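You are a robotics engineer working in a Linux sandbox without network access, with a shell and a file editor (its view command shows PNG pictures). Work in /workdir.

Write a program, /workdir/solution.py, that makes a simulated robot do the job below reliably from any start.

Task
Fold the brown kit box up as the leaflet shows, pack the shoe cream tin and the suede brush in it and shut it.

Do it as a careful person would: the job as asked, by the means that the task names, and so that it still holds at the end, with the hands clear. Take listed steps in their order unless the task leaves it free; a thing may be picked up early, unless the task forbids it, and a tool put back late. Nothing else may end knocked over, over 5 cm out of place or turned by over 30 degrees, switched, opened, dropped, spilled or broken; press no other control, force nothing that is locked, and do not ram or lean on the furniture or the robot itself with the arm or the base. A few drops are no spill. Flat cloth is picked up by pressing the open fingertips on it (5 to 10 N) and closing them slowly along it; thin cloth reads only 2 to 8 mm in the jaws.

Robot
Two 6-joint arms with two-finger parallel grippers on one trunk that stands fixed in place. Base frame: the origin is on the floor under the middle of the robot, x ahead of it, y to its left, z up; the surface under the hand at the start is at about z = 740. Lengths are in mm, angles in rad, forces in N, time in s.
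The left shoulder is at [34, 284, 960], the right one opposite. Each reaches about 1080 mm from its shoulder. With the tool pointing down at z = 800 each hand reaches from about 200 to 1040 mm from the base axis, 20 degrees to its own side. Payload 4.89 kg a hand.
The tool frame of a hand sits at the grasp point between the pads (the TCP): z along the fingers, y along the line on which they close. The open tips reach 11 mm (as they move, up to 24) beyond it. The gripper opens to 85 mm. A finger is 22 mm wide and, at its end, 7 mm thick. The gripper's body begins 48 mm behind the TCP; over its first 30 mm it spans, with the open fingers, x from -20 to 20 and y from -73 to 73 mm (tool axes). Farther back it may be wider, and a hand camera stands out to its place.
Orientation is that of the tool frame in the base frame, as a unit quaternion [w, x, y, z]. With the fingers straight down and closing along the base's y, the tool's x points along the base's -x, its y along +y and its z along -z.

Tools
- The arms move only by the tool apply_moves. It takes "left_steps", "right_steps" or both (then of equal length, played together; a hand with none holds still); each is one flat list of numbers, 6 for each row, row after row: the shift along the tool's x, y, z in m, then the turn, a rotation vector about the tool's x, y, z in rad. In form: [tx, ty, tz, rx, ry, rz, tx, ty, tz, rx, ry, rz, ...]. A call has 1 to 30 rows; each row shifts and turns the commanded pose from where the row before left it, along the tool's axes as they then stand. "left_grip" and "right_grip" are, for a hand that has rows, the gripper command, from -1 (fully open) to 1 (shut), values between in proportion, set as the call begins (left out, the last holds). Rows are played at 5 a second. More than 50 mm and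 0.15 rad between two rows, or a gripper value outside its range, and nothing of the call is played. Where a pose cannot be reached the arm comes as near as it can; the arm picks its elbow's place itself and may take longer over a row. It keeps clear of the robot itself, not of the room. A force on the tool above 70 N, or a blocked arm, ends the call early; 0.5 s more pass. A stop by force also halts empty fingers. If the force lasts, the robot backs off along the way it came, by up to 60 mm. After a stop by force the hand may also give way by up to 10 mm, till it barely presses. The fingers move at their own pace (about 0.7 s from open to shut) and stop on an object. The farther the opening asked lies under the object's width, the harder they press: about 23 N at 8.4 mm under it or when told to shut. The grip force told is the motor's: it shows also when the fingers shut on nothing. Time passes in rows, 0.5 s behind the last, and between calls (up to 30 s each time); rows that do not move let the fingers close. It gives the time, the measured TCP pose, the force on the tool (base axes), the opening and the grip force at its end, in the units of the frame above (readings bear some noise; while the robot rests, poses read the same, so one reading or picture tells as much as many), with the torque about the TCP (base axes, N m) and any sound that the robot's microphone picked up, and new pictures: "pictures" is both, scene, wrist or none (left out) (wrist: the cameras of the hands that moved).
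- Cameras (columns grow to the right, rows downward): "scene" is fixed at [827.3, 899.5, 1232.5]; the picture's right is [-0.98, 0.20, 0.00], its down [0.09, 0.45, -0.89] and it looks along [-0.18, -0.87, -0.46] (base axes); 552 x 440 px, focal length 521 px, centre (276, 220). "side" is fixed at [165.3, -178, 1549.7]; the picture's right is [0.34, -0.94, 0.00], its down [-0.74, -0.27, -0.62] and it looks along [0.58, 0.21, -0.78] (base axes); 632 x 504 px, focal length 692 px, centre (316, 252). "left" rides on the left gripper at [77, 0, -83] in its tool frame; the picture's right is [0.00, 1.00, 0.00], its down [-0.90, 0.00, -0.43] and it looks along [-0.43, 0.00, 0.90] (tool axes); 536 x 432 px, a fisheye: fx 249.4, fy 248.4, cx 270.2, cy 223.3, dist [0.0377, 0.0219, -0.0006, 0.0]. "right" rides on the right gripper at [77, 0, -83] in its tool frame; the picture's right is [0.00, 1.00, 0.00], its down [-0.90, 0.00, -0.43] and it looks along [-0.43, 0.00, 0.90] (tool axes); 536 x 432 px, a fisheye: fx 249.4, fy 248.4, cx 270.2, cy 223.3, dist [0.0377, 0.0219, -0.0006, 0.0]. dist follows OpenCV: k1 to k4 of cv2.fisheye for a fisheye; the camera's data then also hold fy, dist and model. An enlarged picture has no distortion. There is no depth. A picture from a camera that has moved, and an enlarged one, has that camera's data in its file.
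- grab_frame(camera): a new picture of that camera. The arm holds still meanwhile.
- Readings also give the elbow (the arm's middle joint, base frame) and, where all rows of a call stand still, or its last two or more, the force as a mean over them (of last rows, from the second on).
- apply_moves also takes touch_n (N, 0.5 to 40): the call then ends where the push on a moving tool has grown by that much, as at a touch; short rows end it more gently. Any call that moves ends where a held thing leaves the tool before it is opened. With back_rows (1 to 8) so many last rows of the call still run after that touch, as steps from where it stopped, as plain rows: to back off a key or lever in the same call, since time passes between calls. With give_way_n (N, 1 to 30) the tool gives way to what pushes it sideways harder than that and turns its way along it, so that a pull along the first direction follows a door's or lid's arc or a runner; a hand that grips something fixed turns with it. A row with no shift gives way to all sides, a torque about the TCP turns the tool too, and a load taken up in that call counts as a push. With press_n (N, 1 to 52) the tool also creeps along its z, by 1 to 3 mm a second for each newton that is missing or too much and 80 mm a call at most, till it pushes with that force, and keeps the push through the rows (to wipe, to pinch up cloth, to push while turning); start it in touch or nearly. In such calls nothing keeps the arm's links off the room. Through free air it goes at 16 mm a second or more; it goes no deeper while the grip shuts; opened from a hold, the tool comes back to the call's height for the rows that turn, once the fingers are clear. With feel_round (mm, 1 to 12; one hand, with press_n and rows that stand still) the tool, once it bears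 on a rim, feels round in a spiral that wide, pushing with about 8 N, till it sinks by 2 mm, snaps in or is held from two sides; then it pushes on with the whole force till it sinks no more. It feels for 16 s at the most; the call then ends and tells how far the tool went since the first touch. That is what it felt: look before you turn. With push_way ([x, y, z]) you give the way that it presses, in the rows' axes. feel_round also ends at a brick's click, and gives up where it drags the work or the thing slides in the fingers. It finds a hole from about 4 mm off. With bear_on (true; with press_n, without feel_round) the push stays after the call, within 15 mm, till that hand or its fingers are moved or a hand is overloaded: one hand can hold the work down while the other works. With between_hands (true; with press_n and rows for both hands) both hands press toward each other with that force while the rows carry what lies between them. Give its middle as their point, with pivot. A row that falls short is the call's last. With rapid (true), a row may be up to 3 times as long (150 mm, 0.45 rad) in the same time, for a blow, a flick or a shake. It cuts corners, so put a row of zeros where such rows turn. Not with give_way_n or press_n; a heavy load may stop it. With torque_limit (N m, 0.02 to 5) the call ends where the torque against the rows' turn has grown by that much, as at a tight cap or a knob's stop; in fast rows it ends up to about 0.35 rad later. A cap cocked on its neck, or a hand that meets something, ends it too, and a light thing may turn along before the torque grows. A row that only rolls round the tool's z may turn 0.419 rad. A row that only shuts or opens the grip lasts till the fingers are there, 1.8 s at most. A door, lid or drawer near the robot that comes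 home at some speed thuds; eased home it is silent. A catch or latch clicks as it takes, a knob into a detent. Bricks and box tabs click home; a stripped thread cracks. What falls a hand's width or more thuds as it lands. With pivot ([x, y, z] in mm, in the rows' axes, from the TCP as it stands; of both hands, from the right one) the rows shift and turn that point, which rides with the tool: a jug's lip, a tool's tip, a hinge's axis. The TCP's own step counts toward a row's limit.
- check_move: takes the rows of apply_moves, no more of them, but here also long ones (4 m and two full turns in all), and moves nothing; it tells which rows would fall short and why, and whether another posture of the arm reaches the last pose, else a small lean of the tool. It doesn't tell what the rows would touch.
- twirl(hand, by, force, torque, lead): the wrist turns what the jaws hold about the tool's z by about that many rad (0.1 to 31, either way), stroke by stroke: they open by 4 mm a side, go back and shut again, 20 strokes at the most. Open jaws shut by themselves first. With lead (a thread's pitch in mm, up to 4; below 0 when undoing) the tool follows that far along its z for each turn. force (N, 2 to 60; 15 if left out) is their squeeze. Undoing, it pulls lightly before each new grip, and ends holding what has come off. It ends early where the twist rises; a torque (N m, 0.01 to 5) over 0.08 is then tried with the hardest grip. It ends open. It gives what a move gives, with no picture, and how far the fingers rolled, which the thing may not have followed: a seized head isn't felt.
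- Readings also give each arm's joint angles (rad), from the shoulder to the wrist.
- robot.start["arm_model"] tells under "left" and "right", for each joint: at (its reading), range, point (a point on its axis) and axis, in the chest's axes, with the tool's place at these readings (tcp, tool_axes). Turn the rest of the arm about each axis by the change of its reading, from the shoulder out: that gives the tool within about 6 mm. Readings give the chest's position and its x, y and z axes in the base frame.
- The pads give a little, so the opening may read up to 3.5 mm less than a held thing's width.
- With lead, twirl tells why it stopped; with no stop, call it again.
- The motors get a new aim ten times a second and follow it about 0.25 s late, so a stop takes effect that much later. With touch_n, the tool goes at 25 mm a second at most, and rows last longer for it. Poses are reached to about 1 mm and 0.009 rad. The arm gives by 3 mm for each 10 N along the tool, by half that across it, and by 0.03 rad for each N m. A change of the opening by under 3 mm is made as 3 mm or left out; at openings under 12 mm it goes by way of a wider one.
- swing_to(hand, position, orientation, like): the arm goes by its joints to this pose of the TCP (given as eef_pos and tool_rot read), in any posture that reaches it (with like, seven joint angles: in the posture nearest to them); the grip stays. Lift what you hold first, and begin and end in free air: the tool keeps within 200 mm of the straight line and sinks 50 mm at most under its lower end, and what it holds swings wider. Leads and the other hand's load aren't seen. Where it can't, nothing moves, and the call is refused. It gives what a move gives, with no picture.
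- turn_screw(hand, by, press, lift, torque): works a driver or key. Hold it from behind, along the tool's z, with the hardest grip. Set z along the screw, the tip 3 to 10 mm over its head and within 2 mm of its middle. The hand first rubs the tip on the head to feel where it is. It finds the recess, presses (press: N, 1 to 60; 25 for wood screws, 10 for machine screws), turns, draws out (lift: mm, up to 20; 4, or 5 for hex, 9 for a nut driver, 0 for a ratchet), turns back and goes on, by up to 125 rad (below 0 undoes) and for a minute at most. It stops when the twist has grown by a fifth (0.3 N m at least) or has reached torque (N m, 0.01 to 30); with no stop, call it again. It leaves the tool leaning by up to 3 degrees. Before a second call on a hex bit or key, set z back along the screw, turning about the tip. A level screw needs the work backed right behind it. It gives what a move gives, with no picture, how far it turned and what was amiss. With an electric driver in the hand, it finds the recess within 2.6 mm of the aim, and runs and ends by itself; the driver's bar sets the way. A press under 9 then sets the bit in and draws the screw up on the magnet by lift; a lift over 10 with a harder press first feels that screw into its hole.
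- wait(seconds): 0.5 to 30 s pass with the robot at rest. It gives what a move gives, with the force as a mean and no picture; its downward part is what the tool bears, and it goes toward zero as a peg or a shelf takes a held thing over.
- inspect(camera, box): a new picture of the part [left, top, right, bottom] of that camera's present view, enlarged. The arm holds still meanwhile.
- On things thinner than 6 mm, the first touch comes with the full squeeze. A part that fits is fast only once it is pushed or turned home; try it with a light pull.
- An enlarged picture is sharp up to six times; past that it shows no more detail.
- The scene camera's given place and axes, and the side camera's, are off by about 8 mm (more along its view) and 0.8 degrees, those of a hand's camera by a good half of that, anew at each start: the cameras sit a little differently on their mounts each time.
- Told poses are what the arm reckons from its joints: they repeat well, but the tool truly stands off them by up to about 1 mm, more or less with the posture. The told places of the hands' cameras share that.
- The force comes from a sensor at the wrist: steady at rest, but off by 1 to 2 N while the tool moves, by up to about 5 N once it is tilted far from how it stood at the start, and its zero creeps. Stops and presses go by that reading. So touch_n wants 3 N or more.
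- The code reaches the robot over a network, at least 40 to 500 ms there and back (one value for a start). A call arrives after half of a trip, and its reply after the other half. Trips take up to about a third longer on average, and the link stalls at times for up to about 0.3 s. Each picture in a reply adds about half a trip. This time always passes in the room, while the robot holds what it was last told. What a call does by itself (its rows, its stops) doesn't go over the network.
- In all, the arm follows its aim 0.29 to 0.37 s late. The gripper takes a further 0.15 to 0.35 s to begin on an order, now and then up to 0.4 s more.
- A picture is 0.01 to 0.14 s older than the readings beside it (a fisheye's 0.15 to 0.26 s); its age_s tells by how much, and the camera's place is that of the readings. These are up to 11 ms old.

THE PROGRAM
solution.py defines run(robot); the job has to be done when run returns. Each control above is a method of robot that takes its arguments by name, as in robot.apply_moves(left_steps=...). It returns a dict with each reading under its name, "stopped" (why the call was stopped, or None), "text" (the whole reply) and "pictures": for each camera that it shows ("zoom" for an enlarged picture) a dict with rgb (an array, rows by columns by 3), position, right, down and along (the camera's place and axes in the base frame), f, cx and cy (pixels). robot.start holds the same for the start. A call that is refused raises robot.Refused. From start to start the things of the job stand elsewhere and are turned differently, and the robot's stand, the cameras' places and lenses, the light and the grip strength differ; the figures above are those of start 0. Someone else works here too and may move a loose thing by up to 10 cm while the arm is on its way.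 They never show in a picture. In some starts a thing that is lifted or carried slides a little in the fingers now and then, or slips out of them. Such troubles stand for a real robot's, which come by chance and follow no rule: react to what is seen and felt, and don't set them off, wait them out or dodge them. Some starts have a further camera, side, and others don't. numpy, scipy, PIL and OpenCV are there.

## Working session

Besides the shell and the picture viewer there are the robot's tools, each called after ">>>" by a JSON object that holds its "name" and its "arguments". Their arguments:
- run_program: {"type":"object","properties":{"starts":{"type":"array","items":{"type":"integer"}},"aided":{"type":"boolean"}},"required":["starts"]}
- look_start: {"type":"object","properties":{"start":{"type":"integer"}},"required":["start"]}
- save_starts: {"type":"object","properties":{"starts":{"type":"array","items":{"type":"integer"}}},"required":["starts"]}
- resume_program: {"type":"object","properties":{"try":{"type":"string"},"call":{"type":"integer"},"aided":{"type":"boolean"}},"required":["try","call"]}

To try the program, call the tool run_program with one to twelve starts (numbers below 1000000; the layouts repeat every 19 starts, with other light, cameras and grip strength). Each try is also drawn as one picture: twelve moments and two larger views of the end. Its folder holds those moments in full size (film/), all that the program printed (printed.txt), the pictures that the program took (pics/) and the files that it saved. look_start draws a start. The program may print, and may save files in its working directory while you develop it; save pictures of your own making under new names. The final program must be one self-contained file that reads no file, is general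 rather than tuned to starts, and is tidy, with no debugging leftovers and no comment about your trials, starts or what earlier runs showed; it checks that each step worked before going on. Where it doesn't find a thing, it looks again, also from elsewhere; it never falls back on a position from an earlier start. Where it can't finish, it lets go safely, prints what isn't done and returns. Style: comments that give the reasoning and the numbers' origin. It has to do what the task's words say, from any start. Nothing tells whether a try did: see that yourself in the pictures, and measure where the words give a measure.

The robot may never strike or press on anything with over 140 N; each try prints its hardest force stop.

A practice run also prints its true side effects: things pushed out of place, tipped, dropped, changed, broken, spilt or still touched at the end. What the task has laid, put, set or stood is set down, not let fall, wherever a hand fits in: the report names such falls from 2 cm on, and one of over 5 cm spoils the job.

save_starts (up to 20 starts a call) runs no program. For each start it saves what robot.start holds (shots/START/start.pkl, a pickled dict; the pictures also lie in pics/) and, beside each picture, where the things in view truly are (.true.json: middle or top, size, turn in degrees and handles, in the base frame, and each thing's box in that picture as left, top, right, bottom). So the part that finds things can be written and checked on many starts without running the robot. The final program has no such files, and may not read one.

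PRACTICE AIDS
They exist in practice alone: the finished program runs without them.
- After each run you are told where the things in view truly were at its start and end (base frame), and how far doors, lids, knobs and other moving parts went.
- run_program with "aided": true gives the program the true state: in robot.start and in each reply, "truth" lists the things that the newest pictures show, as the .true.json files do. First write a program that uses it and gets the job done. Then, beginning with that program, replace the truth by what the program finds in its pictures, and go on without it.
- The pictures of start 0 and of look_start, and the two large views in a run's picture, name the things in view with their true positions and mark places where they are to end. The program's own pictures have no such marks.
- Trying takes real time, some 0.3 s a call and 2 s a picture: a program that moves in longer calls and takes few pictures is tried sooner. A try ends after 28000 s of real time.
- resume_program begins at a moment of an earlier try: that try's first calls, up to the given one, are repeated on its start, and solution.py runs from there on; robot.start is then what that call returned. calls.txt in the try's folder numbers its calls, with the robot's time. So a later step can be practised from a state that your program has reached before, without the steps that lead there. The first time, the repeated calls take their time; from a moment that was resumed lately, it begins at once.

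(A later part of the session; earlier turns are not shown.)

```bash
cd /workdir; ls; wc -l dev/*.py
```

```text
bak
dev
pics
runs
shots
solution.py
start0
tmp
    43 dev/aid.py
    33 dev/arm.py
   311 dev/core.py
    67 dev/dbg.py
   105 dev/geo.py
   546 dev/job.py
    13 dev/lay.py
   104 dev/lib.py
    12 dev/mont.py
   185 dev/see.py
    76 dev/steps.py
   123 dev/steps2.py
    54 dev/steps3.py
  1672 total
```

```bash
cd /workdir; cat dev/geo.py
```

```text
import itertools
import numpy as np
from scipy.spatial.transform import Rotation
from scipy.spatial import cKDTree
import cv2

X, Y, UP = np.eye(3)
HANDS = ('left', 'right')
OTHER = {'left': 'right', 'right': 'left'}

def sn(a): return np.sin(np.radians(a))
def cs(a): return np.cos(np.radians(a))
def heading(a): return np.array([cs(a), sn(a), 0.])
def unit(v): return np.asarray(v, float) / np.linalg.norm(v)
def rot(axis, a): return Rotation.from_rotvec(unit(axis) * np.radians(a)).as_matrix()
def pose(R=np.eye(3), p=(0, 0, 0)):
    T = np.eye(4); T[:3, :3] = R; T[:3, 3] = p
    return T
def inv(T): return pose(T[:3, :3].T, -T[:3, :3].T @ T[:3, 3])
def apply(T, P): return np.asarray(P, float) @ T[:3, :3].T + T[:3, 3]
def shifted(T, d): return pose(T[:3, :3], T[:3, 3] + d)
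def axes(z, x):
    z = unit(z); x = unit(x - np.dot(x, z) * z)
    return np.column_stack([x, np.cross(z, x), z])
def upright(camera, toward=X, lean=0): return axes(-(UP * cs(lean) + toward * sn(lean)), camera)
def step_between(A, B):
    D = inv(A) @ B
    return D[:3, 3], Rotation.from_matrix(D[:3, :3]).as_rotvec()

CARD = 2.7
def mirrored(half): return half + [(-x, y) for x, y in reversed(half)]
PANELS = {
    'base': (None, (0, 0), X, mirrored([(96.5, -81.7), (96.5, 81.7)])),
    'front wall': ('base', (0, -81.7), -Y, mirrored([(95, -81.7), (95, -132.7)])),
    'wall top': ('front wall', (0, -132.7), -Y, mirrored([(93, -132.7), (93, -139.3)])),
    'inner wall': ('wall top', (0, -139.3), -Y, mirrored([(93, -139.3), (90.5, -187.5), (72, -187.5), (67, -191), (39, -191), (33, -187.5)])),
    'back wall': ('base', (0, 81.7), Y, mirrored([(96, 81.7), (96, 132.7)])),
    'lid': ('back wall', (0, 132.7), Y, mirrored([(92, 132.7), (92, 285.8)])),
    'lid flap': ('lid', (0, 285.8), Y, mirrored([(87, 285.8), (87, 288), (74.5, 329)])),
}
SIDES = {'left': -1, 'right': 1}
for _side, _x in SIDES.items():
    PANELS[f'{_side} side'] = ('base', (96.5 * _x, 0), _x * X, [(96.5 * _x, -78.2), (147.7 * _x, -78.2), (147.7 * _x, 78.2), (96.5 * _x, 78.2)])
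    PANELS[f'{_side} lid wing'] = ('lid', (92 * _x, 215), _x * X, [(x * _x, y) for x, y in ((92, 140), (102, 142), (110, 147), (118, 155), (125, 167), (135, 191), (135, 264), (92, 279))])
    for _end, _y in (('front', -1), ('back', 1)):
        PANELS[f'{_side} {_end} ear'] = (f'{_side} side', (122 * _x, 78.2 * _y), _y * Y, [(x * _x, y * _y) for x, y in ((99, 78.2), (145.3, 78.2), (145.3, 118), (136, 137), (99, 137))])

def panel_frames(angles, root='base'):
    F = {}
    for name, (parent, hinge, out, _) in PANELS.items():
        if parent is None: F[name] = np.eye(4); continue
        R, p = rot(np.cross(out, UP), angles.get(name, 0)), np.array([*hinge, CARD / 2])
        F[name] = F[parent] @ pose(R, p - R @ p)
    back = inv(F[root])
    return {name: back @ T for name, T in F.items()}

def along_outline(outline, pitch):
    P = np.array(outline, float)
    return np.vstack([np.linspace(a, b, int(np.linalg.norm(b - a) / pitch) + 1, endpoint=False) for a, b in zip(P, np.roll(P, -1, 0))])
def panel_points(outline):
    P = np.array(outline, np.float32); (x0, y0), (x1, y1) = P.min(0), P.max(0)
    inner = [(x, y) for x in np.arange(x0, x1, 14.) for y in np.arange(y0, y1, 14.) if cv2.pointPolygonTest(P, (float(x), float(y)), False) > 0]
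    P = np.vstack([along_outline(outline, 8), np.reshape(inner, (-1, 2))])
    return np.column_stack([P, np.full(len(P), CARD / 2)])
POINTS = {name: panel_points(p[3]) for name, p in PANELS.items()}

def tip_length(w): return 24 - 0.92 * (56.9 - np.sqrt(57.15 ** 2 - (w / 2 - 5) ** 2))
def hand_balls(w):
    g, k = w / 2, 44 + w * 0.1
    fingers = [(0, s * y, z, r) for y, z, r in ((g + 2, 12 - w * .15, 12), (g + 4, -8 - w * .1, 13), (g * .8 + 14, -35, 21)) for s in (1, -1)]
    rest = [(0, s * y, z, r) for s in (1, -1) for y, z, r in ((k, -66, 23), (k - 5, -88, 22))]
    rest += [(0, 0, -80, 30), (0, 0, -125, 42), (81, 0, -96, 22), (55, 0, -112, 12), (-38, 0, -100, 27), (0, 0, -165, 44), (0, 0, -205, 44), (0, 0, -242, 50), (0, 0, -275, 46)]
    return np.array(fingers + rest, float)
FINGER_BALLS = 2

class Arm:
    def __init__(s, hand):
        s.side = 1 if hand == 'left' else -1; s.shoulder = np.array([60, 420. * s.side, 960])
    def solve(s, T):
        z = T[:3, 2]; W = T[:3, 3] - 242 * z; d = W - s.shoulder
        e = heading(np.degrees(np.arctan2(d[1], d[0]) + s.side * np.arcsin(min(1, 134 / np.hypot(*d[:2])))))
        l = np.array([-e[1], e[0], 0]); n = -s.side * l
        a = unit(np.cross(z, l)); V = W - 100 * a; U = V - 127 * n
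        q = np.array([(U - s.shoulder) @ e, (U - s.shoulder)[2]]); D = np.linalg.norm(q); Dc = np.clip(D, 40, 816)
        al = np.arctan2(q[1], q[0]) + np.arccos((425 ** 2 + Dc ** 2 - 392 ** 2) / (2 * 425 * Dc))
        E = s.shoulder + 425 * (np.cos(al) * e + np.sin(al) * UP)
        roll = np.degrees(np.arctan2(a @ T[:3, 1], -a @ T[:3, 0]))
        return W, V, U, E, n, roll, min(817 - D, D - 200)
    def roll(s, T): return s.solve(T)[5]
    def body(s, T, w):
        W, V, U, E, n, roll, reach = s.solve(T); H = hand_balls(w); H[:, :3] = apply(T, H[:, :3])
        def link(A, B, r, k): return np.column_stack([np.linspace(A, B, k), np.full(k, r)])
        return np.vstack([H, link(W, V + (V - W) * .25, 46, 4), link(V, U - n * 20, 48, 4), link(U, E, 48, 8), link(E + n * 131, s.shoulder + n * 138, 65, 7)]), min(2 * (172 - abs(roll)), reach - 4)
    def blend(s, A, B):
        ra, rb = s.roll(A), s.roll(B)
        turn = max(abs(rb - ra), np.degrees(np.linalg.norm(step_between(A, B)[1])))
        n = int(max(np.linalg.norm(B[:3, 3] - A[:3, 3]) / 30, turn / 7.5)) + 1
        path = []
        for f in np.arange(1, n) / n:
            M = A + (B - A) * f; M[:3, :3] = axes(M[:3, 2], X)
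            path.append(M @ pose(rot(UP, ra + (rb - ra) * f - s.roll(M))))
        return path + [B]
ARM = {h: Arm(h) for h in HANDS}
def gap(A, B): return (np.linalg.norm(A[:, None, :3] - B[None, :, :3], axis=2) - A[:, None, 3] - B[None, :, 3]).min()
```

```bash
cd /workdir; cat dev/see.py
```

```text
from geo import *
from scipy.ndimage import map_coordinates

BROWN = 0.19
def sample(image, uv):
    return map_coordinates(image, np.reshape(uv, (-1, 2)).T[::-1], order=1).reshape(uv.shape[:-1])
def flat_pose(x, y, z, yaw): return pose(rot(UP, yaw), [x, y, z])
def yaw_of(T): return np.degrees(np.arctan2(T[1, 0], T[0, 0]))

class Camera:
    def __init__(s, name):
        s.mount = np.zeros(6); s.grey = None
        s.doubt = np.repeat([4, 0.5] if name in HANDS else [10, 1], 3)

class View:
    def __init__(s, camera, picture):
        s.camera, s.lens = camera, picture
        s.told = pose(axes(picture['along'], picture['right']), picture['position'])
        rgb = cv2.GaussianBlur(picture['rgb'].astype(np.float32), (0, 0), 0.7); s.bright = rgb.mean(2)
        lit = (s.bright > 70) & (s.bright < 235)
        grey = camera.grey or np.percentile(rgb[lit, 0] / (rgb[lit, 2] + 1), 20); s.grey = grey
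        s.warm = rgb[..., 0] - grey * rgb[..., 2]; s.brown = s.warm / (s.bright + 20)
        s.seen = ((s.bright > 45) | (s.brown > 0.3)).astype(np.float32)
    def pixels(s, P):
        m = s.camera.mount; c = s.lens
        x, y, z = np.moveaxis(apply(inv(s.told @ pose(Rotation.from_rotvec(np.radians(m[3:])).as_matrix(), m[:3])), P), -1, 0)
        r = np.hypot(x, y) + 1e-9; t = np.minimum(np.arctan2(r, z), 1.45)
        d = t * (1 + sum(k * t ** (2 * i + 2) for i, k in enumerate(c['dist']))) if c.get('model') == 'fisheye' else np.tan(t)
        return np.stack([c['cx'] + c['f'] * d * x / r, c['cy'] + c.get('fy', c['f']) * d * y / r], -1)

class Plan:
    """A square grid on a level plane."""
    def __init__(s, centre, z, half, pitch):
        s.pitch, s.corner, s.z = pitch, np.array(centre[:2]) - half, z; line = np.arange(0, 2 * half, pitch)
        s.points = np.dstack([*np.meshgrid(s.corner[0] + line, s.corner[1] + line), np.full((len(line),) * 2, z)])
    def mean(s, views, image, least=1):
        total, count = np.zeros((2, *s.points.shape[:2]), np.float32)
        for v in views:
            uv = v.pixels(s.points); seen = sample(v.seen, uv)
            total += seen * sample(image(v).astype(np.float32), uv); count += seen
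        return np.where(count > least - 0.5, total / np.maximum(count, 0.5), np.nan)
    def match(s, image, inside, around, yaws, half):
        """The place and yaw at which a shape stands out best: its mean less that of its surround."""
        n = int(half / s.pitch); line = np.arange(-n, n + 1) * s.pitch; x, y = np.meshgrid(line, line); best = (-1, None)
        known = np.isfinite(image).astype(np.float32); image = np.nan_to_num(image).astype(np.float32)
        for yaw in yaws:
            u, v = x * cs(yaw) + y * sn(yaw), y * cs(yaw) - x * sn(yaw); a = inside(u, v); means = []
            for mask in (a, around(u, v) & ~a):
                total, count = (cv2.filter2D(m, -1, (mask / mask.sum()).astype(np.float32), borderType=cv2.BORDER_CONSTANT) for m in (image, known))
                means.append((total / np.maximum(count, 0.01), count))
            _, score, _, at = cv2.minMaxLoc((means[0][0] - means[1][0]) * np.minimum(1, np.minimum(means[0][1], means[1][1]) / 0.8))
            if score > best[0]: best = score, flat_pose(*s.corner + s.pitch * np.array(at), s.z, yaw)
        return best

RIM = {n: np.array([[*p, z] for z in (0, CARD) for p in along_outline(P[3], 7)]).reshape(2, -1, 3) for n, P in PANELS.items()}
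def rims(box, angles, root='base'):
    F = panel_frames(angles, root); return [apply(box @ F[n], RIM[n]) for n in PANELS]
def silhouette(outlines, shape):
    mask = np.zeros(shape, np.uint8)
    for o in outlines:
        for ring in (*o, np.vstack([o[0], o[0][:1], o[1][:1], o[1][::-1]])): cv2.fillPoly(mask, [np.round(ring * 16).astype(np.int32)], 1, shift=4)
    return mask

def covered(view, outlines): return silhouette([view.pixels(o) for o in outlines], view.bright.shape)

def find_blank(views, table):
    plan = Plan((650, 0), table, 650, 8)
    flat = silhouette([o[..., :2] / 2 + 250 for o in rims(np.eye(4), {})], (500, 500)); wide = cv2.dilate(flat, np.ones((25, 25)))
    def shape(mask): return lambda u, v: sample(mask, np.dstack([u, v]) / 2 + 250) > 0
    return plan.match(plan.mean(views, lambda v: (v.brown > BROWN) & (v.brown < 0.52)), shape(flat), shape(wide), range(0, 360, 3), 380)

def board(leaflet, more=0):
    P = along_outline([(-210 - more, -more), (210 + more, -more), (210 + more, 297 + more), (-210 - more, 297 + more)], 20)
    return apply(leaflet, np.stack([np.column_stack([P[:, 0], P[:, 1] * sn(27), P[:, 1] * cs(27)])] * 2))

def find_leaflet(views, box):
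    def white(v): return np.clip(v.bright / np.percentile(v.bright, 99) * 4 - 2.6, 0, 1)
    plan = Plan(box[:3, 3], box[2, 3], 700, 7); image = plan.mean(views, white, 2); whites = [white(v) for v in views]
    def contrast(T):
        means = []
        for P in (board(T, -8), board(T, 12)):
            seen, value = np.array([[sample(m, v.pixels(P[0])) for m in (v.seen, w)] for v, w in zip(views, whites)]).sum(0); means.append(value.sum() / (seen.sum() + 50))
        return means[0] - means[1]
    found = [plan.match(image, lambda u, v: (abs(u) < 210) & (v > 0) & (v < 21), lambda u, v: (abs(u) < 260) & (abs(v) < 21), range(a, a + 30, 2), 265)[1] for a in range(0, 360, 30)]
    return max(((contrast(T), T) for T in found), key=lambda f: f[0])

def find_edges(views, box):
    plan = Plan(box[:3, 3], box[2, 3], 500, 4); warm = plan.mean(views, lambda v: v.brown, 3)
    warm[cv2.dilate((warm > 0.13).astype(np.uint8), np.ones((5, 5))) > 0] = np.nan
    slope = np.nan_to_num(np.dstack(np.gradient(np.clip(warm, 0, 0.04))[::-1])).reshape(-1, 2); P = plan.points.reshape(-1, 3) - box[:3, 3]
    def best(yaws):
        lines = []
        for yaw in yaws:
            n = heading(yaw); d = P @ n; profile = np.bincount((d[d > 0] / 4).astype(int), slope[d > 0] @ n[:2])
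            profile = np.convolve(profile, [-.5, -.5, 0, 1, 1, 0, -.5, -.5], 'same'); lines.append((profile.max(), yaw, 4 * profile.argmax() + n @ box[:3, 3]))
        return max(lines)
    first = best(np.arange(90, 270, 0.5))
    return [first, best([first[1] + 90, first[1] - 90])]

THINGS = {'suede brush': (85, 30, 24), 'shoe cream tin': (54, 54, 21)}
def body(name, T, more=0):
    length, width, height = THINGS[name]; a, b = length / 2 + more, width / 2 + more
    ring = [heading(k) * a for k in range(0, 360, 20)] if length == width else [(a, b, 0), (-a, b, 0), (-a, -b, 0), (a, -b, 0)]
    return apply(T, np.array([ring, ring + UP * height]))
def footprint(name, more):
    length, width, _ = THINGS[name]
    if length == width: return lambda u, v: np.hypot(u, v) < width / 2 + more
    return lambda u, v: (abs(u) < length / 2 + more) & (abs(v) < width / 2 + more)
def find_on_table(views, name, centre, half, hidden):
    length, width, height = THINGS[name]; table = centre[2]; maps = {}
    for v in views:
        glare = v.bright > 1.2 * cv2.medianBlur(v.bright.astype(np.uint8), 101)
        maps[v] = ((v.brown > 0.25) | glare & (length == width)) & (cv2.dilate(covered(v, hidden), np.ones((5, 5))) == 0)
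    yaws = range(0, 180, 10)
    for half, pitch in ((half, 5), (80, 1.5)):
        plan = Plan(centre, table + height - 1, half, pitch)
        score, T = plan.match(plan.mean(views, maps.get), footprint(name, 0), footprint(name, 12), yaws if length != width else [0], 64)
        centre, yaws = T[:3, 3], yaw_of(T) + np.arange(-8, 9, 2)
    return score, flat_pose(*centre[:2], table, yaw_of(T))
def over_tray(box, P): return (abs(apply(inv(box), P)[..., :2] - (0, 3)) < (93, 75)).all(-1)
def find_in_tray(views, name, box, others):
    length, width, height = THINGS[name]; plan = Plan(box[:3, 3], box[2, 3] + CARD + height - 1, 130, 1.5)
    image = plan.mean(views, lambda v: np.log(np.maximum(v.warm, 5))) * (-1 if length == width else 1)
    image[~over_tray(box, plan.points)] = np.nan
    for other, T in others.items(): image[footprint(other, 6)(*apply(inv(T), plan.points).T[:2]).T] = np.nan
    score, T = plan.match(image, footprint(name, -2), footprint(name, 8), range(0, 180, 4) if length != width else [0], 64)
    return score, flat_pose(*T[:2, 3], box[2, 3] + CARD, yaw_of(T))

def edge_matches(view, outlines, reach):
    """Where the picture's card ends, along the normals of the model's silhouette."""
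    uv = [view.pixels(o) for o in outlines]; mask = silhouette(uv, view.bright.shape).astype(np.float32)
    tangent = np.vstack([np.roll(o[1], -1, 0) - o[1] for o in uv]); before = np.vstack([o[1] - np.roll(o[1], 1, 0) for o in uv])
    length = np.linalg.norm(tangent, axis=1) + 1e-6; straight = (tangent * before).sum(1) > 0.95 * length * np.linalg.norm(before, axis=1)
    normal = tangent[:, ::-1] * [1, -1] / length[:, None]; uv = np.concatenate(uv, 1); count = len(normal)
    index = np.tile(np.arange(count), 2); normal = np.vstack([normal, -normal])
    face = (((uv[1] - uv[0])[index] * normal).sum(1) > 0).astype(int); p = uv[face, index]
    def across(image, steps, keep=slice(None)): return sample(image, p[keep, None] + normal[keep, None] * np.array(steps)[:, None])
    keep = np.tile(straight & (length > 1), 2) & (across(mask, (2.5, 4.5, 7)).max(1) < 0.1) & (across(mask, (-2, -4)).min(1) > 0.9)
    steps = np.arange(-reach - 4, reach + 4.1, 0.5); brown, warm, bright = (across(m, steps, keep) for m in (view.brown, view.warm, view.bright))
    inside, outside = slice(0, -12), slice(12, None)
    step = (brown[:, inside] > BROWN + 0.04) & (brown[:, outside] < BROWN - 0.04) & (bright[:, outside] > 0.3 * bright[:, inside] + 10)
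    drop = np.maximum(warm[:, 5:-7] - warm[:, 7:-5], 0) * step
    middle = steps[6:-6]; peak = np.argmax(drop * (1 - 0.5 * abs(middle) / (reach + 1)), 1)
    weight = drop ** 2 * (abs(middle - middle[peak, None]) < 2); found = weight.sum(1) > 0
    offset = (weight * middle).sum(1) / np.maximum(weight.sum(1), 1e-9)
    in_sight = bright[:, abs(steps) < 5].min(1) > 45
    face, index, normal, p = face[keep], index[keep], normal[keep], p[keep]
    return face[found], index[found], normal[found], ((p * normal).sum(1) + offset)[found], offset[found], index[in_sight], (found & (abs(offset) < 2))[in_sight]

def fit(views, box, angles, free={}, root='base', calibrate=False, reaches=(16, 12, 8, 5, 4, 3)):
    cameras = list({id(v.camera): v.camera for v in views}.values()) if calibrate else []
    start = np.concatenate([[*box[:3, 3], yaw_of(box)], [angles.get(n, 0) for n in free], *[c.mount for c in cameras]])
    doubt = np.concatenate([[30, 30, 3 if calibrate else 1e-3, 10], list(free.values()), *[c.doubt for c in cameras]])
    def unpack(q):
        for i, c in enumerate(cameras): c.mount = q[4 + len(free) + 6 * i:][:6]
        return flat_pose(*q[:4]), {**angles, **dict(zip(free, q[4:]))}
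    q = start.copy()
    for reach in reaches:
        outlines = rims(*unpack(q), root); matches = [edge_matches(v, outlines, reach) for v in views]
        def misses(q):
            P = np.concatenate(rims(*unpack(q), root), 1)
            return np.concatenate([(v.pixels(P[face, index]) * normal).sum(1) - edge for v, (face, index, normal, edge, *_) in zip(views, matches)])
        r = misses(q); J = np.column_stack([misses(q + 0.05 * e) - r for e in np.eye(len(q))]) / 0.05; d = np.zeros(len(q))
        for _ in range(6):
            w = 0.3 / (1 + ((r + J @ d) / (reach / 4)) ** 2); H = J.T @ (J * w[:, None]) + np.diag(doubt ** -2.)
            d = -np.linalg.solve(H, J.T @ (w * r) + (q - start) / doubt ** 2)
        q = q + d
    box, angles = unpack(q); good = np.concatenate([m[-1] for m in matches])
    return box, angles, good.mean() if len(good) else 0, np.sqrt(np.diag(np.linalg.inv(H))), r + J @ d

def evidence(view): return np.where(view.brown > BROWN, 1, -view.seen).astype(np.float32)
def search_box(views, box, angles, root):
    F = panel_frames(angles, root); P = np.vstack([apply(F[n], POINTS[n]) for n in PANELS])[::11]
    steps = np.arange(-140, 141, 10.); shifts = np.array([(x, y, 0) for x in steps for y in steps]); maps = [evidence(v) for v in views]; best = (-1e9, box)
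    for turn in range(-60, 61, 5):
        T = box @ pose(rot(UP, turn)); Q = apply(T, P) + shifts[:, None]
        score = sum(sample(m, v.pixels(Q)).mean(1) for v, m in zip(views, maps))
        if score.max() > best[0]: best = score.max(), shifted(T, shifts[score.argmax()])
    return best[1]
def search_angle(views, box, angles, root, name, choices):
    maps = [evidence(v) for v in views]
    def score(a):
        outlines = rims(box, {**angles, name: a}, root)
        return sum((covered(v, outlines) * m).sum() for v, m in zip(views, maps)) - 3 * abs(a - angles.get(name, 0))
    return max(choices, key=score)
```

```bash
cd /workdir; sed -n 1,270p dev/job.py
```

```text
from see import *
from collections import namedtuple

class Failed(Exception): pass
def finger(R, p, point=(0, 0, 24)): return pose(R, np.asarray(p, float) - R @ point)
def lowest(R): return np.array([11 * np.sign(round(-R[2, 0], 2)), 5.7 * np.sign(round(-R[2, 1], 2)), 24])
def rows_for(A, path, mm):
    rows = []
    for B in path:
        d, r = step_between(A, B); n = int(max(np.linalg.norm(d) / mm, np.linalg.norm(r) / 0.14)) + 1; A0 = A
        for f in np.arange(1, n + 1) / n:
            M = A0 @ pose(Rotation.from_rotvec(r * f).as_matrix(), d * f); shift, turn = step_between(A, M)
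            rows.append([*shift / 1000, *turn]); A = M
    return rows

class Hands:
    def __init__(s, robot):
        s.robot = robot; s.last = dict(robot.start); s.aim = {h: s.at(h) for h in HANDS}; s.zero = {h: np.zeros(3) for h in HANDS}
        s.opening = {h: s.last[h + '_gripper_width'] for h in HANDS}
        s.table = 740.; s.box = None; s.angles = {}; s.root = 'base'; s.leaflet = None; s.edges = []; s.things = {}; s.wanted = None; s.load = dict.fromkeys(HANDS); s.heard = ''; s.lost = {}; s.unsure = s.locked = ()
    def call(s, name, **k):
        r = getattr(s.robot, name)(**k); s.last.update(r)
        s.heard += ' '.join(l for l in r['text'].split('\n') if l.startswith('heard'))
        return r
    def at(s, h):
        w, x, y, z = s.last[h + '_tool_rot']
        return pose(Rotation.from_quat([x, y, z, w]).as_matrix(), s.last[h + '_eef_pos'])
    def here(s, h): return inv(s.box) @ s.at(h)
    def force(s, h): return s.box[:3, :3].T @ (np.array(s.last[h + '_ft_force']) - s.zero[h])
    def width(s, h): return s.last[h + '_gripper_width']
    def move(s, h, path, mm=45, rest=1, opening=None, **k):
        path = [path] if isinstance(path, np.ndarray) else path
        rows = rows_for(s.aim[h], path, mm) + [[0.] * 6] * rest
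        if opening is not None: s.opening[h] = opening; k[h + '_grip'] = float(1 - opening / 42.5)
        for i in range(0, len(rows), 30):
            why = s.call('apply_moves', **{h + '_steps': [float(v) for row in rows[i:i + 30] for v in row]}, **k)['stopped']
            if why:
                s.aim[h] = s.at(h)
            if s.load[h] and (s.width(h) < 12 or 'held thing' in (why or '')):
                name, s.load[h] = s.load[h], None; s.lost[name] = s.at(h)[:3, 3]
                raise Failed(f'the {name} is not in the jaws')
            if why:
                if 'touch_n' in k or 'held thing' in why: return why
                raise Failed(f'the {h} hand was {why}')
        s.aim[h] = s.at(h) if 'press_n' in k else path[-1]
    def go(s, h, path, **k): return s.move(h, [s.box @ T for T in ([path] if isinstance(path, np.ndarray) else path)], **k)
    def together(s, goals):
        steps = {h + '_steps': [float(v) for v in [*step_between(s.aim[h], s.box @ T)[0] / 3000, 0, 0, 0] * 3 + [0] * 18] for h, T in goals.items()}
        why = s.call('apply_moves', **steps)['stopped']; s.aim.update({h: s.box @ T for h, T in goals.items()})
        if why: raise Failed('a hand was ' + why)
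    def grip(s, h, opening): s.move(h, s.aim[h], rest=4, opening=opening)
    def settle(s, h): s.aim[h] = s.at(h); s.zero[h] = np.array(s.last[h + '_ft_force'])
    def rise(s, mm):
        n = int(mm / 40) + 1
        s.call('apply_moves', **{h + '_steps': [float(v) for v in [*s.at(h)[2, :3] * mm / n / 1000, 0, 0, 0] * n + [0] * 12] for h in HANDS})
        for h in HANDS: s.settle(h)

    def cloud(s, angles={}, without=(), root=None):
        F = panel_frames({**s.angles, **angles}, root or s.root)
        return cKDTree(np.vstack([apply(F[n], POINTS[n]) for n in PANELS if n not in without]))
    def off_leaflet(s, P):
        d = apply(inv(s.leaflet), P)
        out = np.stack([abs(d[..., 0]) - 220, d[..., 2] * sn(27) - d[..., 1] * cs(27), d[..., 2] - 265, d[..., 1] - 193], -1)
        return np.where(out.max(-1) > 0, np.linalg.norm(np.maximum(out, 0), axis=-1), out.max(-1))
    def off_things(s, P):
        d = [np.full(P.shape[:-1], 999.)]
        for name, T in s.things.items():
            if name == s.wanted: continue
            length, width, height = THINGS[name]; x, y, z = np.moveaxis(apply(inv(T), P), -1, 0)
            d.append(np.hypot(np.maximum(np.hypot(np.maximum(abs(x) - (length - width) / 2 - (3 if length > width else 0), 0), y) - width / 2, 0), np.maximum(z - height, 0)))
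        return np.min(d, 0)
    def on_table(s, P): return np.min([np.full(P.shape[:-1], 999.)] + [d - P @ heading(a) for _, a, d in s.edges], 0)
    def room(s, h, T, w, cloud, fingers=False):
        B, joints = ARM[h].body(T, w)
        if s.load[h]:
            length, width, _ = THINGS[s.load[h]]; B = np.vstack([B, [[*apply(T, (x * (length - width) / 2, 0, 10)), width / 2 + 3] for x in (-1, 1)]])
        leaflet = card = 99; C = B if fingers else B[FINGER_BALLS:]; more = 0 if fingers else 12
        if s.leaflet is not None: leaflet = (s.off_leaflet(B[:, :3]) - B[:, 3]).min()
        if cloud is not None: card = (cloud.query(apply(inv(s.box), C[:, :3]))[0] - C[:, 3]).min() + more
        return B, [joints, leaflet, (s.off_things(B[:, :3]) - B[:, 3]).min() + more, card, (C[:, 2] - C[:, 3]).min() - s.table + more]
    def choose(s, first, second=None, enough=22):
        """options: (cost, hand, poses, opening, clouds, payload)"""
        def rated(options):
            out = []
            for cost, h, poses, w, clouds, payload in options:
                poses = [s.box @ T for T in poses]; ends = [ARM[h].solve(T)[5:] for T in (poses[0], poses[-1])]
                if min(min(reach, 172 - abs(roll)) for roll, reach in ends) < 0: continue
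                rolls = [ARM[h].roll(T) for T in poses]
                if len(rolls) > 1 and abs(np.diff(rolls)).max() > 180: continue
                clouds = clouds if isinstance(clouds, list) else [clouds]
                R = [s.room(h, poses[min(i, len(poses) - 1)], w, clouds[min(i, len(clouds) - 1)]) for i in range(max(len(poses), len(clouds)))]
                m = min(enough, *(min(m) for _, m in R)); cost += 0.01 * abs(rolls[0])
                out.append((m - cost, cost, m, h, [b for b, _ in R[:len(poses)]], payload))
            return sorted(out, key=lambda o: -o[0])
        first = rated(first); best = (-1e9, -99, None)
        if second is None: return (first[0][2], first[0][5]) if first else best[1:]
        second = rated(second) if first else []
        for sa, ca, ma, ha, Ba, pa in first:
            for sb, cb, mb, hb, Bb, pb in second:
                if sb - ca <= best[0]: break
                if ha == hb or min(ma, mb) - ca - cb <= best[0]: continue
                m = min(ma, mb, *(gap(a, b) for a in Ba for b in Bb))
                if m - ca - cb > best[0]: best = (m - ca - cb, m, (pa, pb))
        return best[1:]
    def best(s, ways):
        found = (-99, None)
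        for way in ways:
            found = max(found, s.choose(*way), key=lambda f: f[0])
            if found[0] > 15: break
        return found
    def plan(s, ways, what):
        margin, plan = s.best(ways)
        if margin < 0: raise Failed('no room for the hands at the ' + what)
        return plan
    def home(s, h): return pose(upright(X), [400, 400 * ARM[h].side, s.table + 330])
    def route(s, h, goal, w, other):
        A, cloud = s.at(h), s.cloud() if s.box is not None else None; other = ARM[OTHER[h]].body(other, s.opening[OTHER[h]])[0]
        def margin(T):
            B, m = s.room(h, T, w, cloud, True); return np.array(m + [gap(B, other)])
        ma, mg = margin(A), margin(goal)
        if mg[-1] < 0: return None
        def raised(T, z, back=0):
            return shifted(T, UP * max(0, s.table + z - T[2, 3]) + back * unit((ARM[h].shoulder - T[:3, 3]) * [1, 1, 0]))
        def need(T): return np.min([[2, 25, 15, 15, 15, 25]] + [m - 3 + 0.1 * np.linalg.norm(T[:3, 3] - E[:3, 3]) for m, E in ((ma, A), (mg, goal))], 0)
        rng = np.random.default_rng(0)
        tries = [[raised(A, z, b), raised(goal, z, c)] for z in (110, 170, 240, 320) for b, c in ((0, 0), (0, 40), (40, 0), (40, 40))]
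        tries += [[raised(A, z, b), s.home(h), raised(goal, z, b)] for z in (130, 220, 320) for b in (0, 40)]
        tries += [[shifted(T, rng.normal(0, 45, 3) + (UP * rng.uniform(0, 1) - T[:3, 2] * rng.uniform(0, 1)) * 130) for T in (A, goal)] for _ in range(60)]
        for via in tries:
            path = [T for a, b in zip([A] + via, via + [goal]) for T in ARM[h].blend(a, b)]
            if all((margin(T) >= need(T)).all() for T in path): return path
    def follow(s, h, path, opening):
        s.settle(h); s.move(h, path, rest=2, opening=opening); s.settle(h)
    def travel(s, goals, openings={}):
        """Takes one hand or both to their goals, in an order that leaves each a free way."""
        w = {h: max(s.opening[h], openings.get(h, 0)) for h in HANDS}
        for parked in (None, *HANDS):
            if parked:
                path = s.route(parked, s.home(parked), w[parked], s.at(OTHER[parked]))
                if path is None or list(goals) == [parked]: continue
                s.follow(parked, path, None)
            for order in itertools.permutations(goals):
                paths, stands = [], {h: s.at(h) for h in HANDS}
                for h in order:
                    if None not in paths: paths.append(s.route(h, goals[h], w[h], stands[OTHER[h]])); stands[h] = goals[h]
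                if None not in paths:
                    for h, path in zip(order, paths): s.follow(h, path, openings.get(h))
                    return
        raise Failed('no free way for the hands')

class Eyes(Hands):
    def __init__(s, robot):
        super().__init__(robot); s.cameras = {name: Camera(name) for name in (*HANDS, 'scene', 'side')}
    def grab(s, name): return View(s.cameras[name], s.call('grab_frame', camera=name)['pictures'][name])
    def overhead(s, h, point, roll, height=330):
        T = pose(upright(X), [*point[:2], s.table + height])
        for _ in range(4):
            T = T @ pose(rot(UP, roll - ARM[h].roll(T))); T[:2, 3] = point[:2] + T[:2, 0] * height / 4
            while ARM[h].solve(T)[6] < 30:
                away = (T[:3, 3] - ARM[h].shoulder) * [1, 1, 0]; T = shifted(T, unit(away) * 10 * np.sign(500 - np.linalg.norm(away)))
        return T
    def tour(s, point, rolls):
        views = []
        for h in HANDS:
            for roll in rolls: s.travel({h: s.overhead(h, point, roll)}, {h: 85}); views.append(s.grab(h))
            s.travel({h: s.home(h)})
        return views
    def survey(s):
        s.rise(max(1, *(s.table + 330 - s.at(h)[2, 3] for h in HANDS)))
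        s.travel({h: s.home(h) for h in HANDS})
        views = [s.grab(name) for name in ('scene', *HANDS)]
        for spot in ((600, 0), (750, 250), (600, -250), None):
            score, box = find_blank(views, s.table)
            if score > 0.6:
                views = s.tour(apply(box, [0, 40, 0]), (-110, 0, 110)) + [s.grab('scene')]
                box, _, good, *_ = fit(views, box, {}, calibrate=True)
                if good > 0.85: break
                for camera in s.cameras.values(): camera.mount = np.zeros(6)
            if spot is None: raise Failed('the flat box is not to be seen')
            views = s.tour(np.array(spot), (0,)) + [s.grab('scene')]
        for camera in s.cameras.values():
            greys = [v.grey for v in views if v.camera is camera]
            if greys: camera.grey = np.median(greys)
        s.box, s.table = box, box[2, 3]; s.edges = find_edges(views[:-1], box)
        score, s.leaflet = find_leaflet(views, box)
        if score < 0.15: raise Failed('the leaflet is not to be seen')
        for name in THINGS: s.find(name, views[:-1], box[:3, 3], 550)
        s.feel_table(); s.box = fit(views, flat_pose(*box[:2, 3], s.table, yaw_of(box)), {}, calibrate=True, reaches=(6, 4, 3))[0]
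        return True
    def feel_table(s):
        h, H = s.plan([(s.holders([(0, 0)], s.cloud(), (0,)),)], 'base')
        s.travel({h: s.box @ shifted(H, UP * 18)}, {h: 0})
        if not s.go(h, shifted(H, -UP * 15), mm=2, touch_n=4): raise Failed('the table is not where it was seen')
        s.table = s.at(h)[2, 3] - 24 - CARD; s.move(h, shifted(s.at(h), UP * 100), rest=2)
    def find(s, name, views, centre, half):
        hidden = rims(s.box, s.angles) + [board(s.leaflet)] + [body(n, T, 3) for n, T in s.things.items() if n != name]
        score, T = find_on_table(views, name, [*centre[:2], s.table], half, hidden)
        if score > 0.6: s.things[name] = T
        return score > 0.6
    def match(s, views, names, root, lost):
        free = {n: 15 if n in names else 3 for n, a in s.angles.items() if a > 0 and n not in s.locked or n in names}
        box, angles = search_box(views, s.box, s.angles, root) if lost else s.box, dict(s.angles)
        if names: box = fit(views, box, angles, root=root, reaches=(16, 10, 6))[0]
        for name in names: angles[name] = search_angle(views, box, angles, root, name, range(0, 121, 4))
        box, angles, good, spread, _ = fit(views, box, angles, free, root)
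        s.note('look', good, spread)
        return good * (spread[:2].max() < 1.5), box, angles, root
    def look(s, *names, holding=False):
        """Fits the box, and the angles of the named panels, to new pictures."""
        roots = ('base', 'lid') if 15 < s.angles.get('back wall', 0) < 70 and not holding else (s.root,)
        for roll in (None,) if holding else (None, -30, 40):
            views = s.views = [s.grab(h) for h in HANDS] if roll is None else s.tour(s.box[:3, 3], (roll,))
            views.append(s.grab('scene'))
            for lost in (False, True):
                good, *found = max((s.match(views, names, root, lost) for root in roots), key=lambda m: m[0])
                if good > 0.6:
                    s.box, s.angles, s.root = found
                    return
        raise Failed('the box is not to be seen')
    def note(s, *a): pass

class Folder(Eyes):
    def holders(s, points, clouds, leans=(0, 15, 27, 38)):
        for h, p, lean in itertools.product(HANDS, points, leans):
            if s.on_table(apply(s.box, [*p, 0])) < 15: continue
            for toward, cam in itertools.product(range(0, 360, 45) if lean else [0], range(0, 360, 45)):
                R = upright(heading(cam), heading(toward), lean); H = finger(R, [*p, CARD], lowest(R))
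                yield lean * 0.2, h, [H], 0, clouds, (h, H)
    def approach(s, goals, openings):
        """Brings the hands to poses in the box's frame and makes sure that the box is still there."""
        before, root = s.box, s.root; s.travel({h: before @ T for h, T in goals.items()}, openings); s.look(holding=any(s.load.values()))
        if s.root != root or max(np.linalg.norm(((s.box - before) @ T)[:3, 3]) for T in goals.values()) > 10: raise Failed('the box has been moved')
    def bear(s, h, N):
        H = s.aim[h]; inward = unit((ARM[h].shoulder - H[:3, 3]) * [1, 1, 0])
        s.move(h, H, rest=4, press_n=N, bear_on=True, push_way=[float(v) for v in H[:3, :3].T @ unit(0.22 * inward - UP)])
    def hold(s, h, H, N, w, W):
        s.approach({h: shifted(H, UP * 25), w: W}, {h: 0, w: 0}); s.go(h, shifted(H, UP * 1.5)); s.bear(h, N)
    def hold_lid(s, h, H, N, w, W):
        a = s.angles['back wall']; p = apply(H, lowest(H[:3, :3]))
        if s.root == 'lid': return s.hold(h, H, N, w, W)
        def above(a): return shifted(H, apply(panel_frames({'back wall': a})['lid'], p) - p + UP * 1.5)
        s.approach({h: shifted(above(a), UP * 25), w: shifted(W, UP * 110)}, {h: 0, w: 0})
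        s.go(h, [above(b) for b in np.linspace(a, 0, 6)], mm=10); s.bear(h, N); s.root = 'lid'; s.look(holding=True); s.go(w, W)
    def pry(s, w, Q, out, L, passes):
        s.go(w, Q(L + 8, 6), rest=2); s.settle(w); r = L + 1
        z = (s.here(w) - Q(L + 8, 0))[2, 3] if s.go(w, Q(L + 8, -6), mm=2, touch_n=4) else 0
        if z > 3.5: raise Failed('something lies beside the edge')
        for N, arc, extra in passes:
            s.go(w, [Q(r + 4, z), Q(r, z)], mm=3, rest=2)
            for _ in range(8):
                push = s.force(w) @ out
                if push > N - 1.5: break
                r -= np.clip((N - push) / 3.5, .7, 3); s.go(w, Q(r, z), rest=2)
            def on(a, e): return Q(r - L * (1 - cs(a)) + CARD / 2 * sn(a) - e, z + L * sn(a))
            s.go(w, [on(a, extra * min(1, a / 20)) for a in arc], mm=6, rest=2)
            s.go(w, [on(a, extra * min(1, a / 20) - 2) for a in np.linspace(arc[-1], arc[-1] * .3, 5)] + [Q(r + 10, L * sn(arc[-1] * .3))], mm=10)
            r += 2
        return z

    def crease_ways(s, name):
        parent, hinge, out, _ = PANELS[name]; along = np.cross(UP, out); L, top, back, spots = CREASES[name.split()[-1]]
        root = 'lid' if parent == 'lid' else 'base'; cloud = s.cloud(without=(name, parent, *(n for n in PANELS if PANELS[n][0] == name)), root=root)
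        def workers(origin):
            for h, cam, lean in itertools.product(HANDS, (1, -1), (0, 12, -12, 25, -25)):
                R = upright(cam * out, along, lean)
                def Q(r, z, R=R): return finger(R, origin + out * r + UP * z, (-11 * np.sign(R[:, 0] @ out), lowest(R)[1], 24))
                yield abs(lean) * 0.3, h, [Q(L + 8, 0), Q(L, 70), Q(*swung(L - 13, top))], 0, cloud, (h, Q)
        for spot in spots:
            origin = np.array([*hinge, 0.]) + along * spot
            yield workers(origin), s.holders([(origin - out * back)[:2]], cloud)
```

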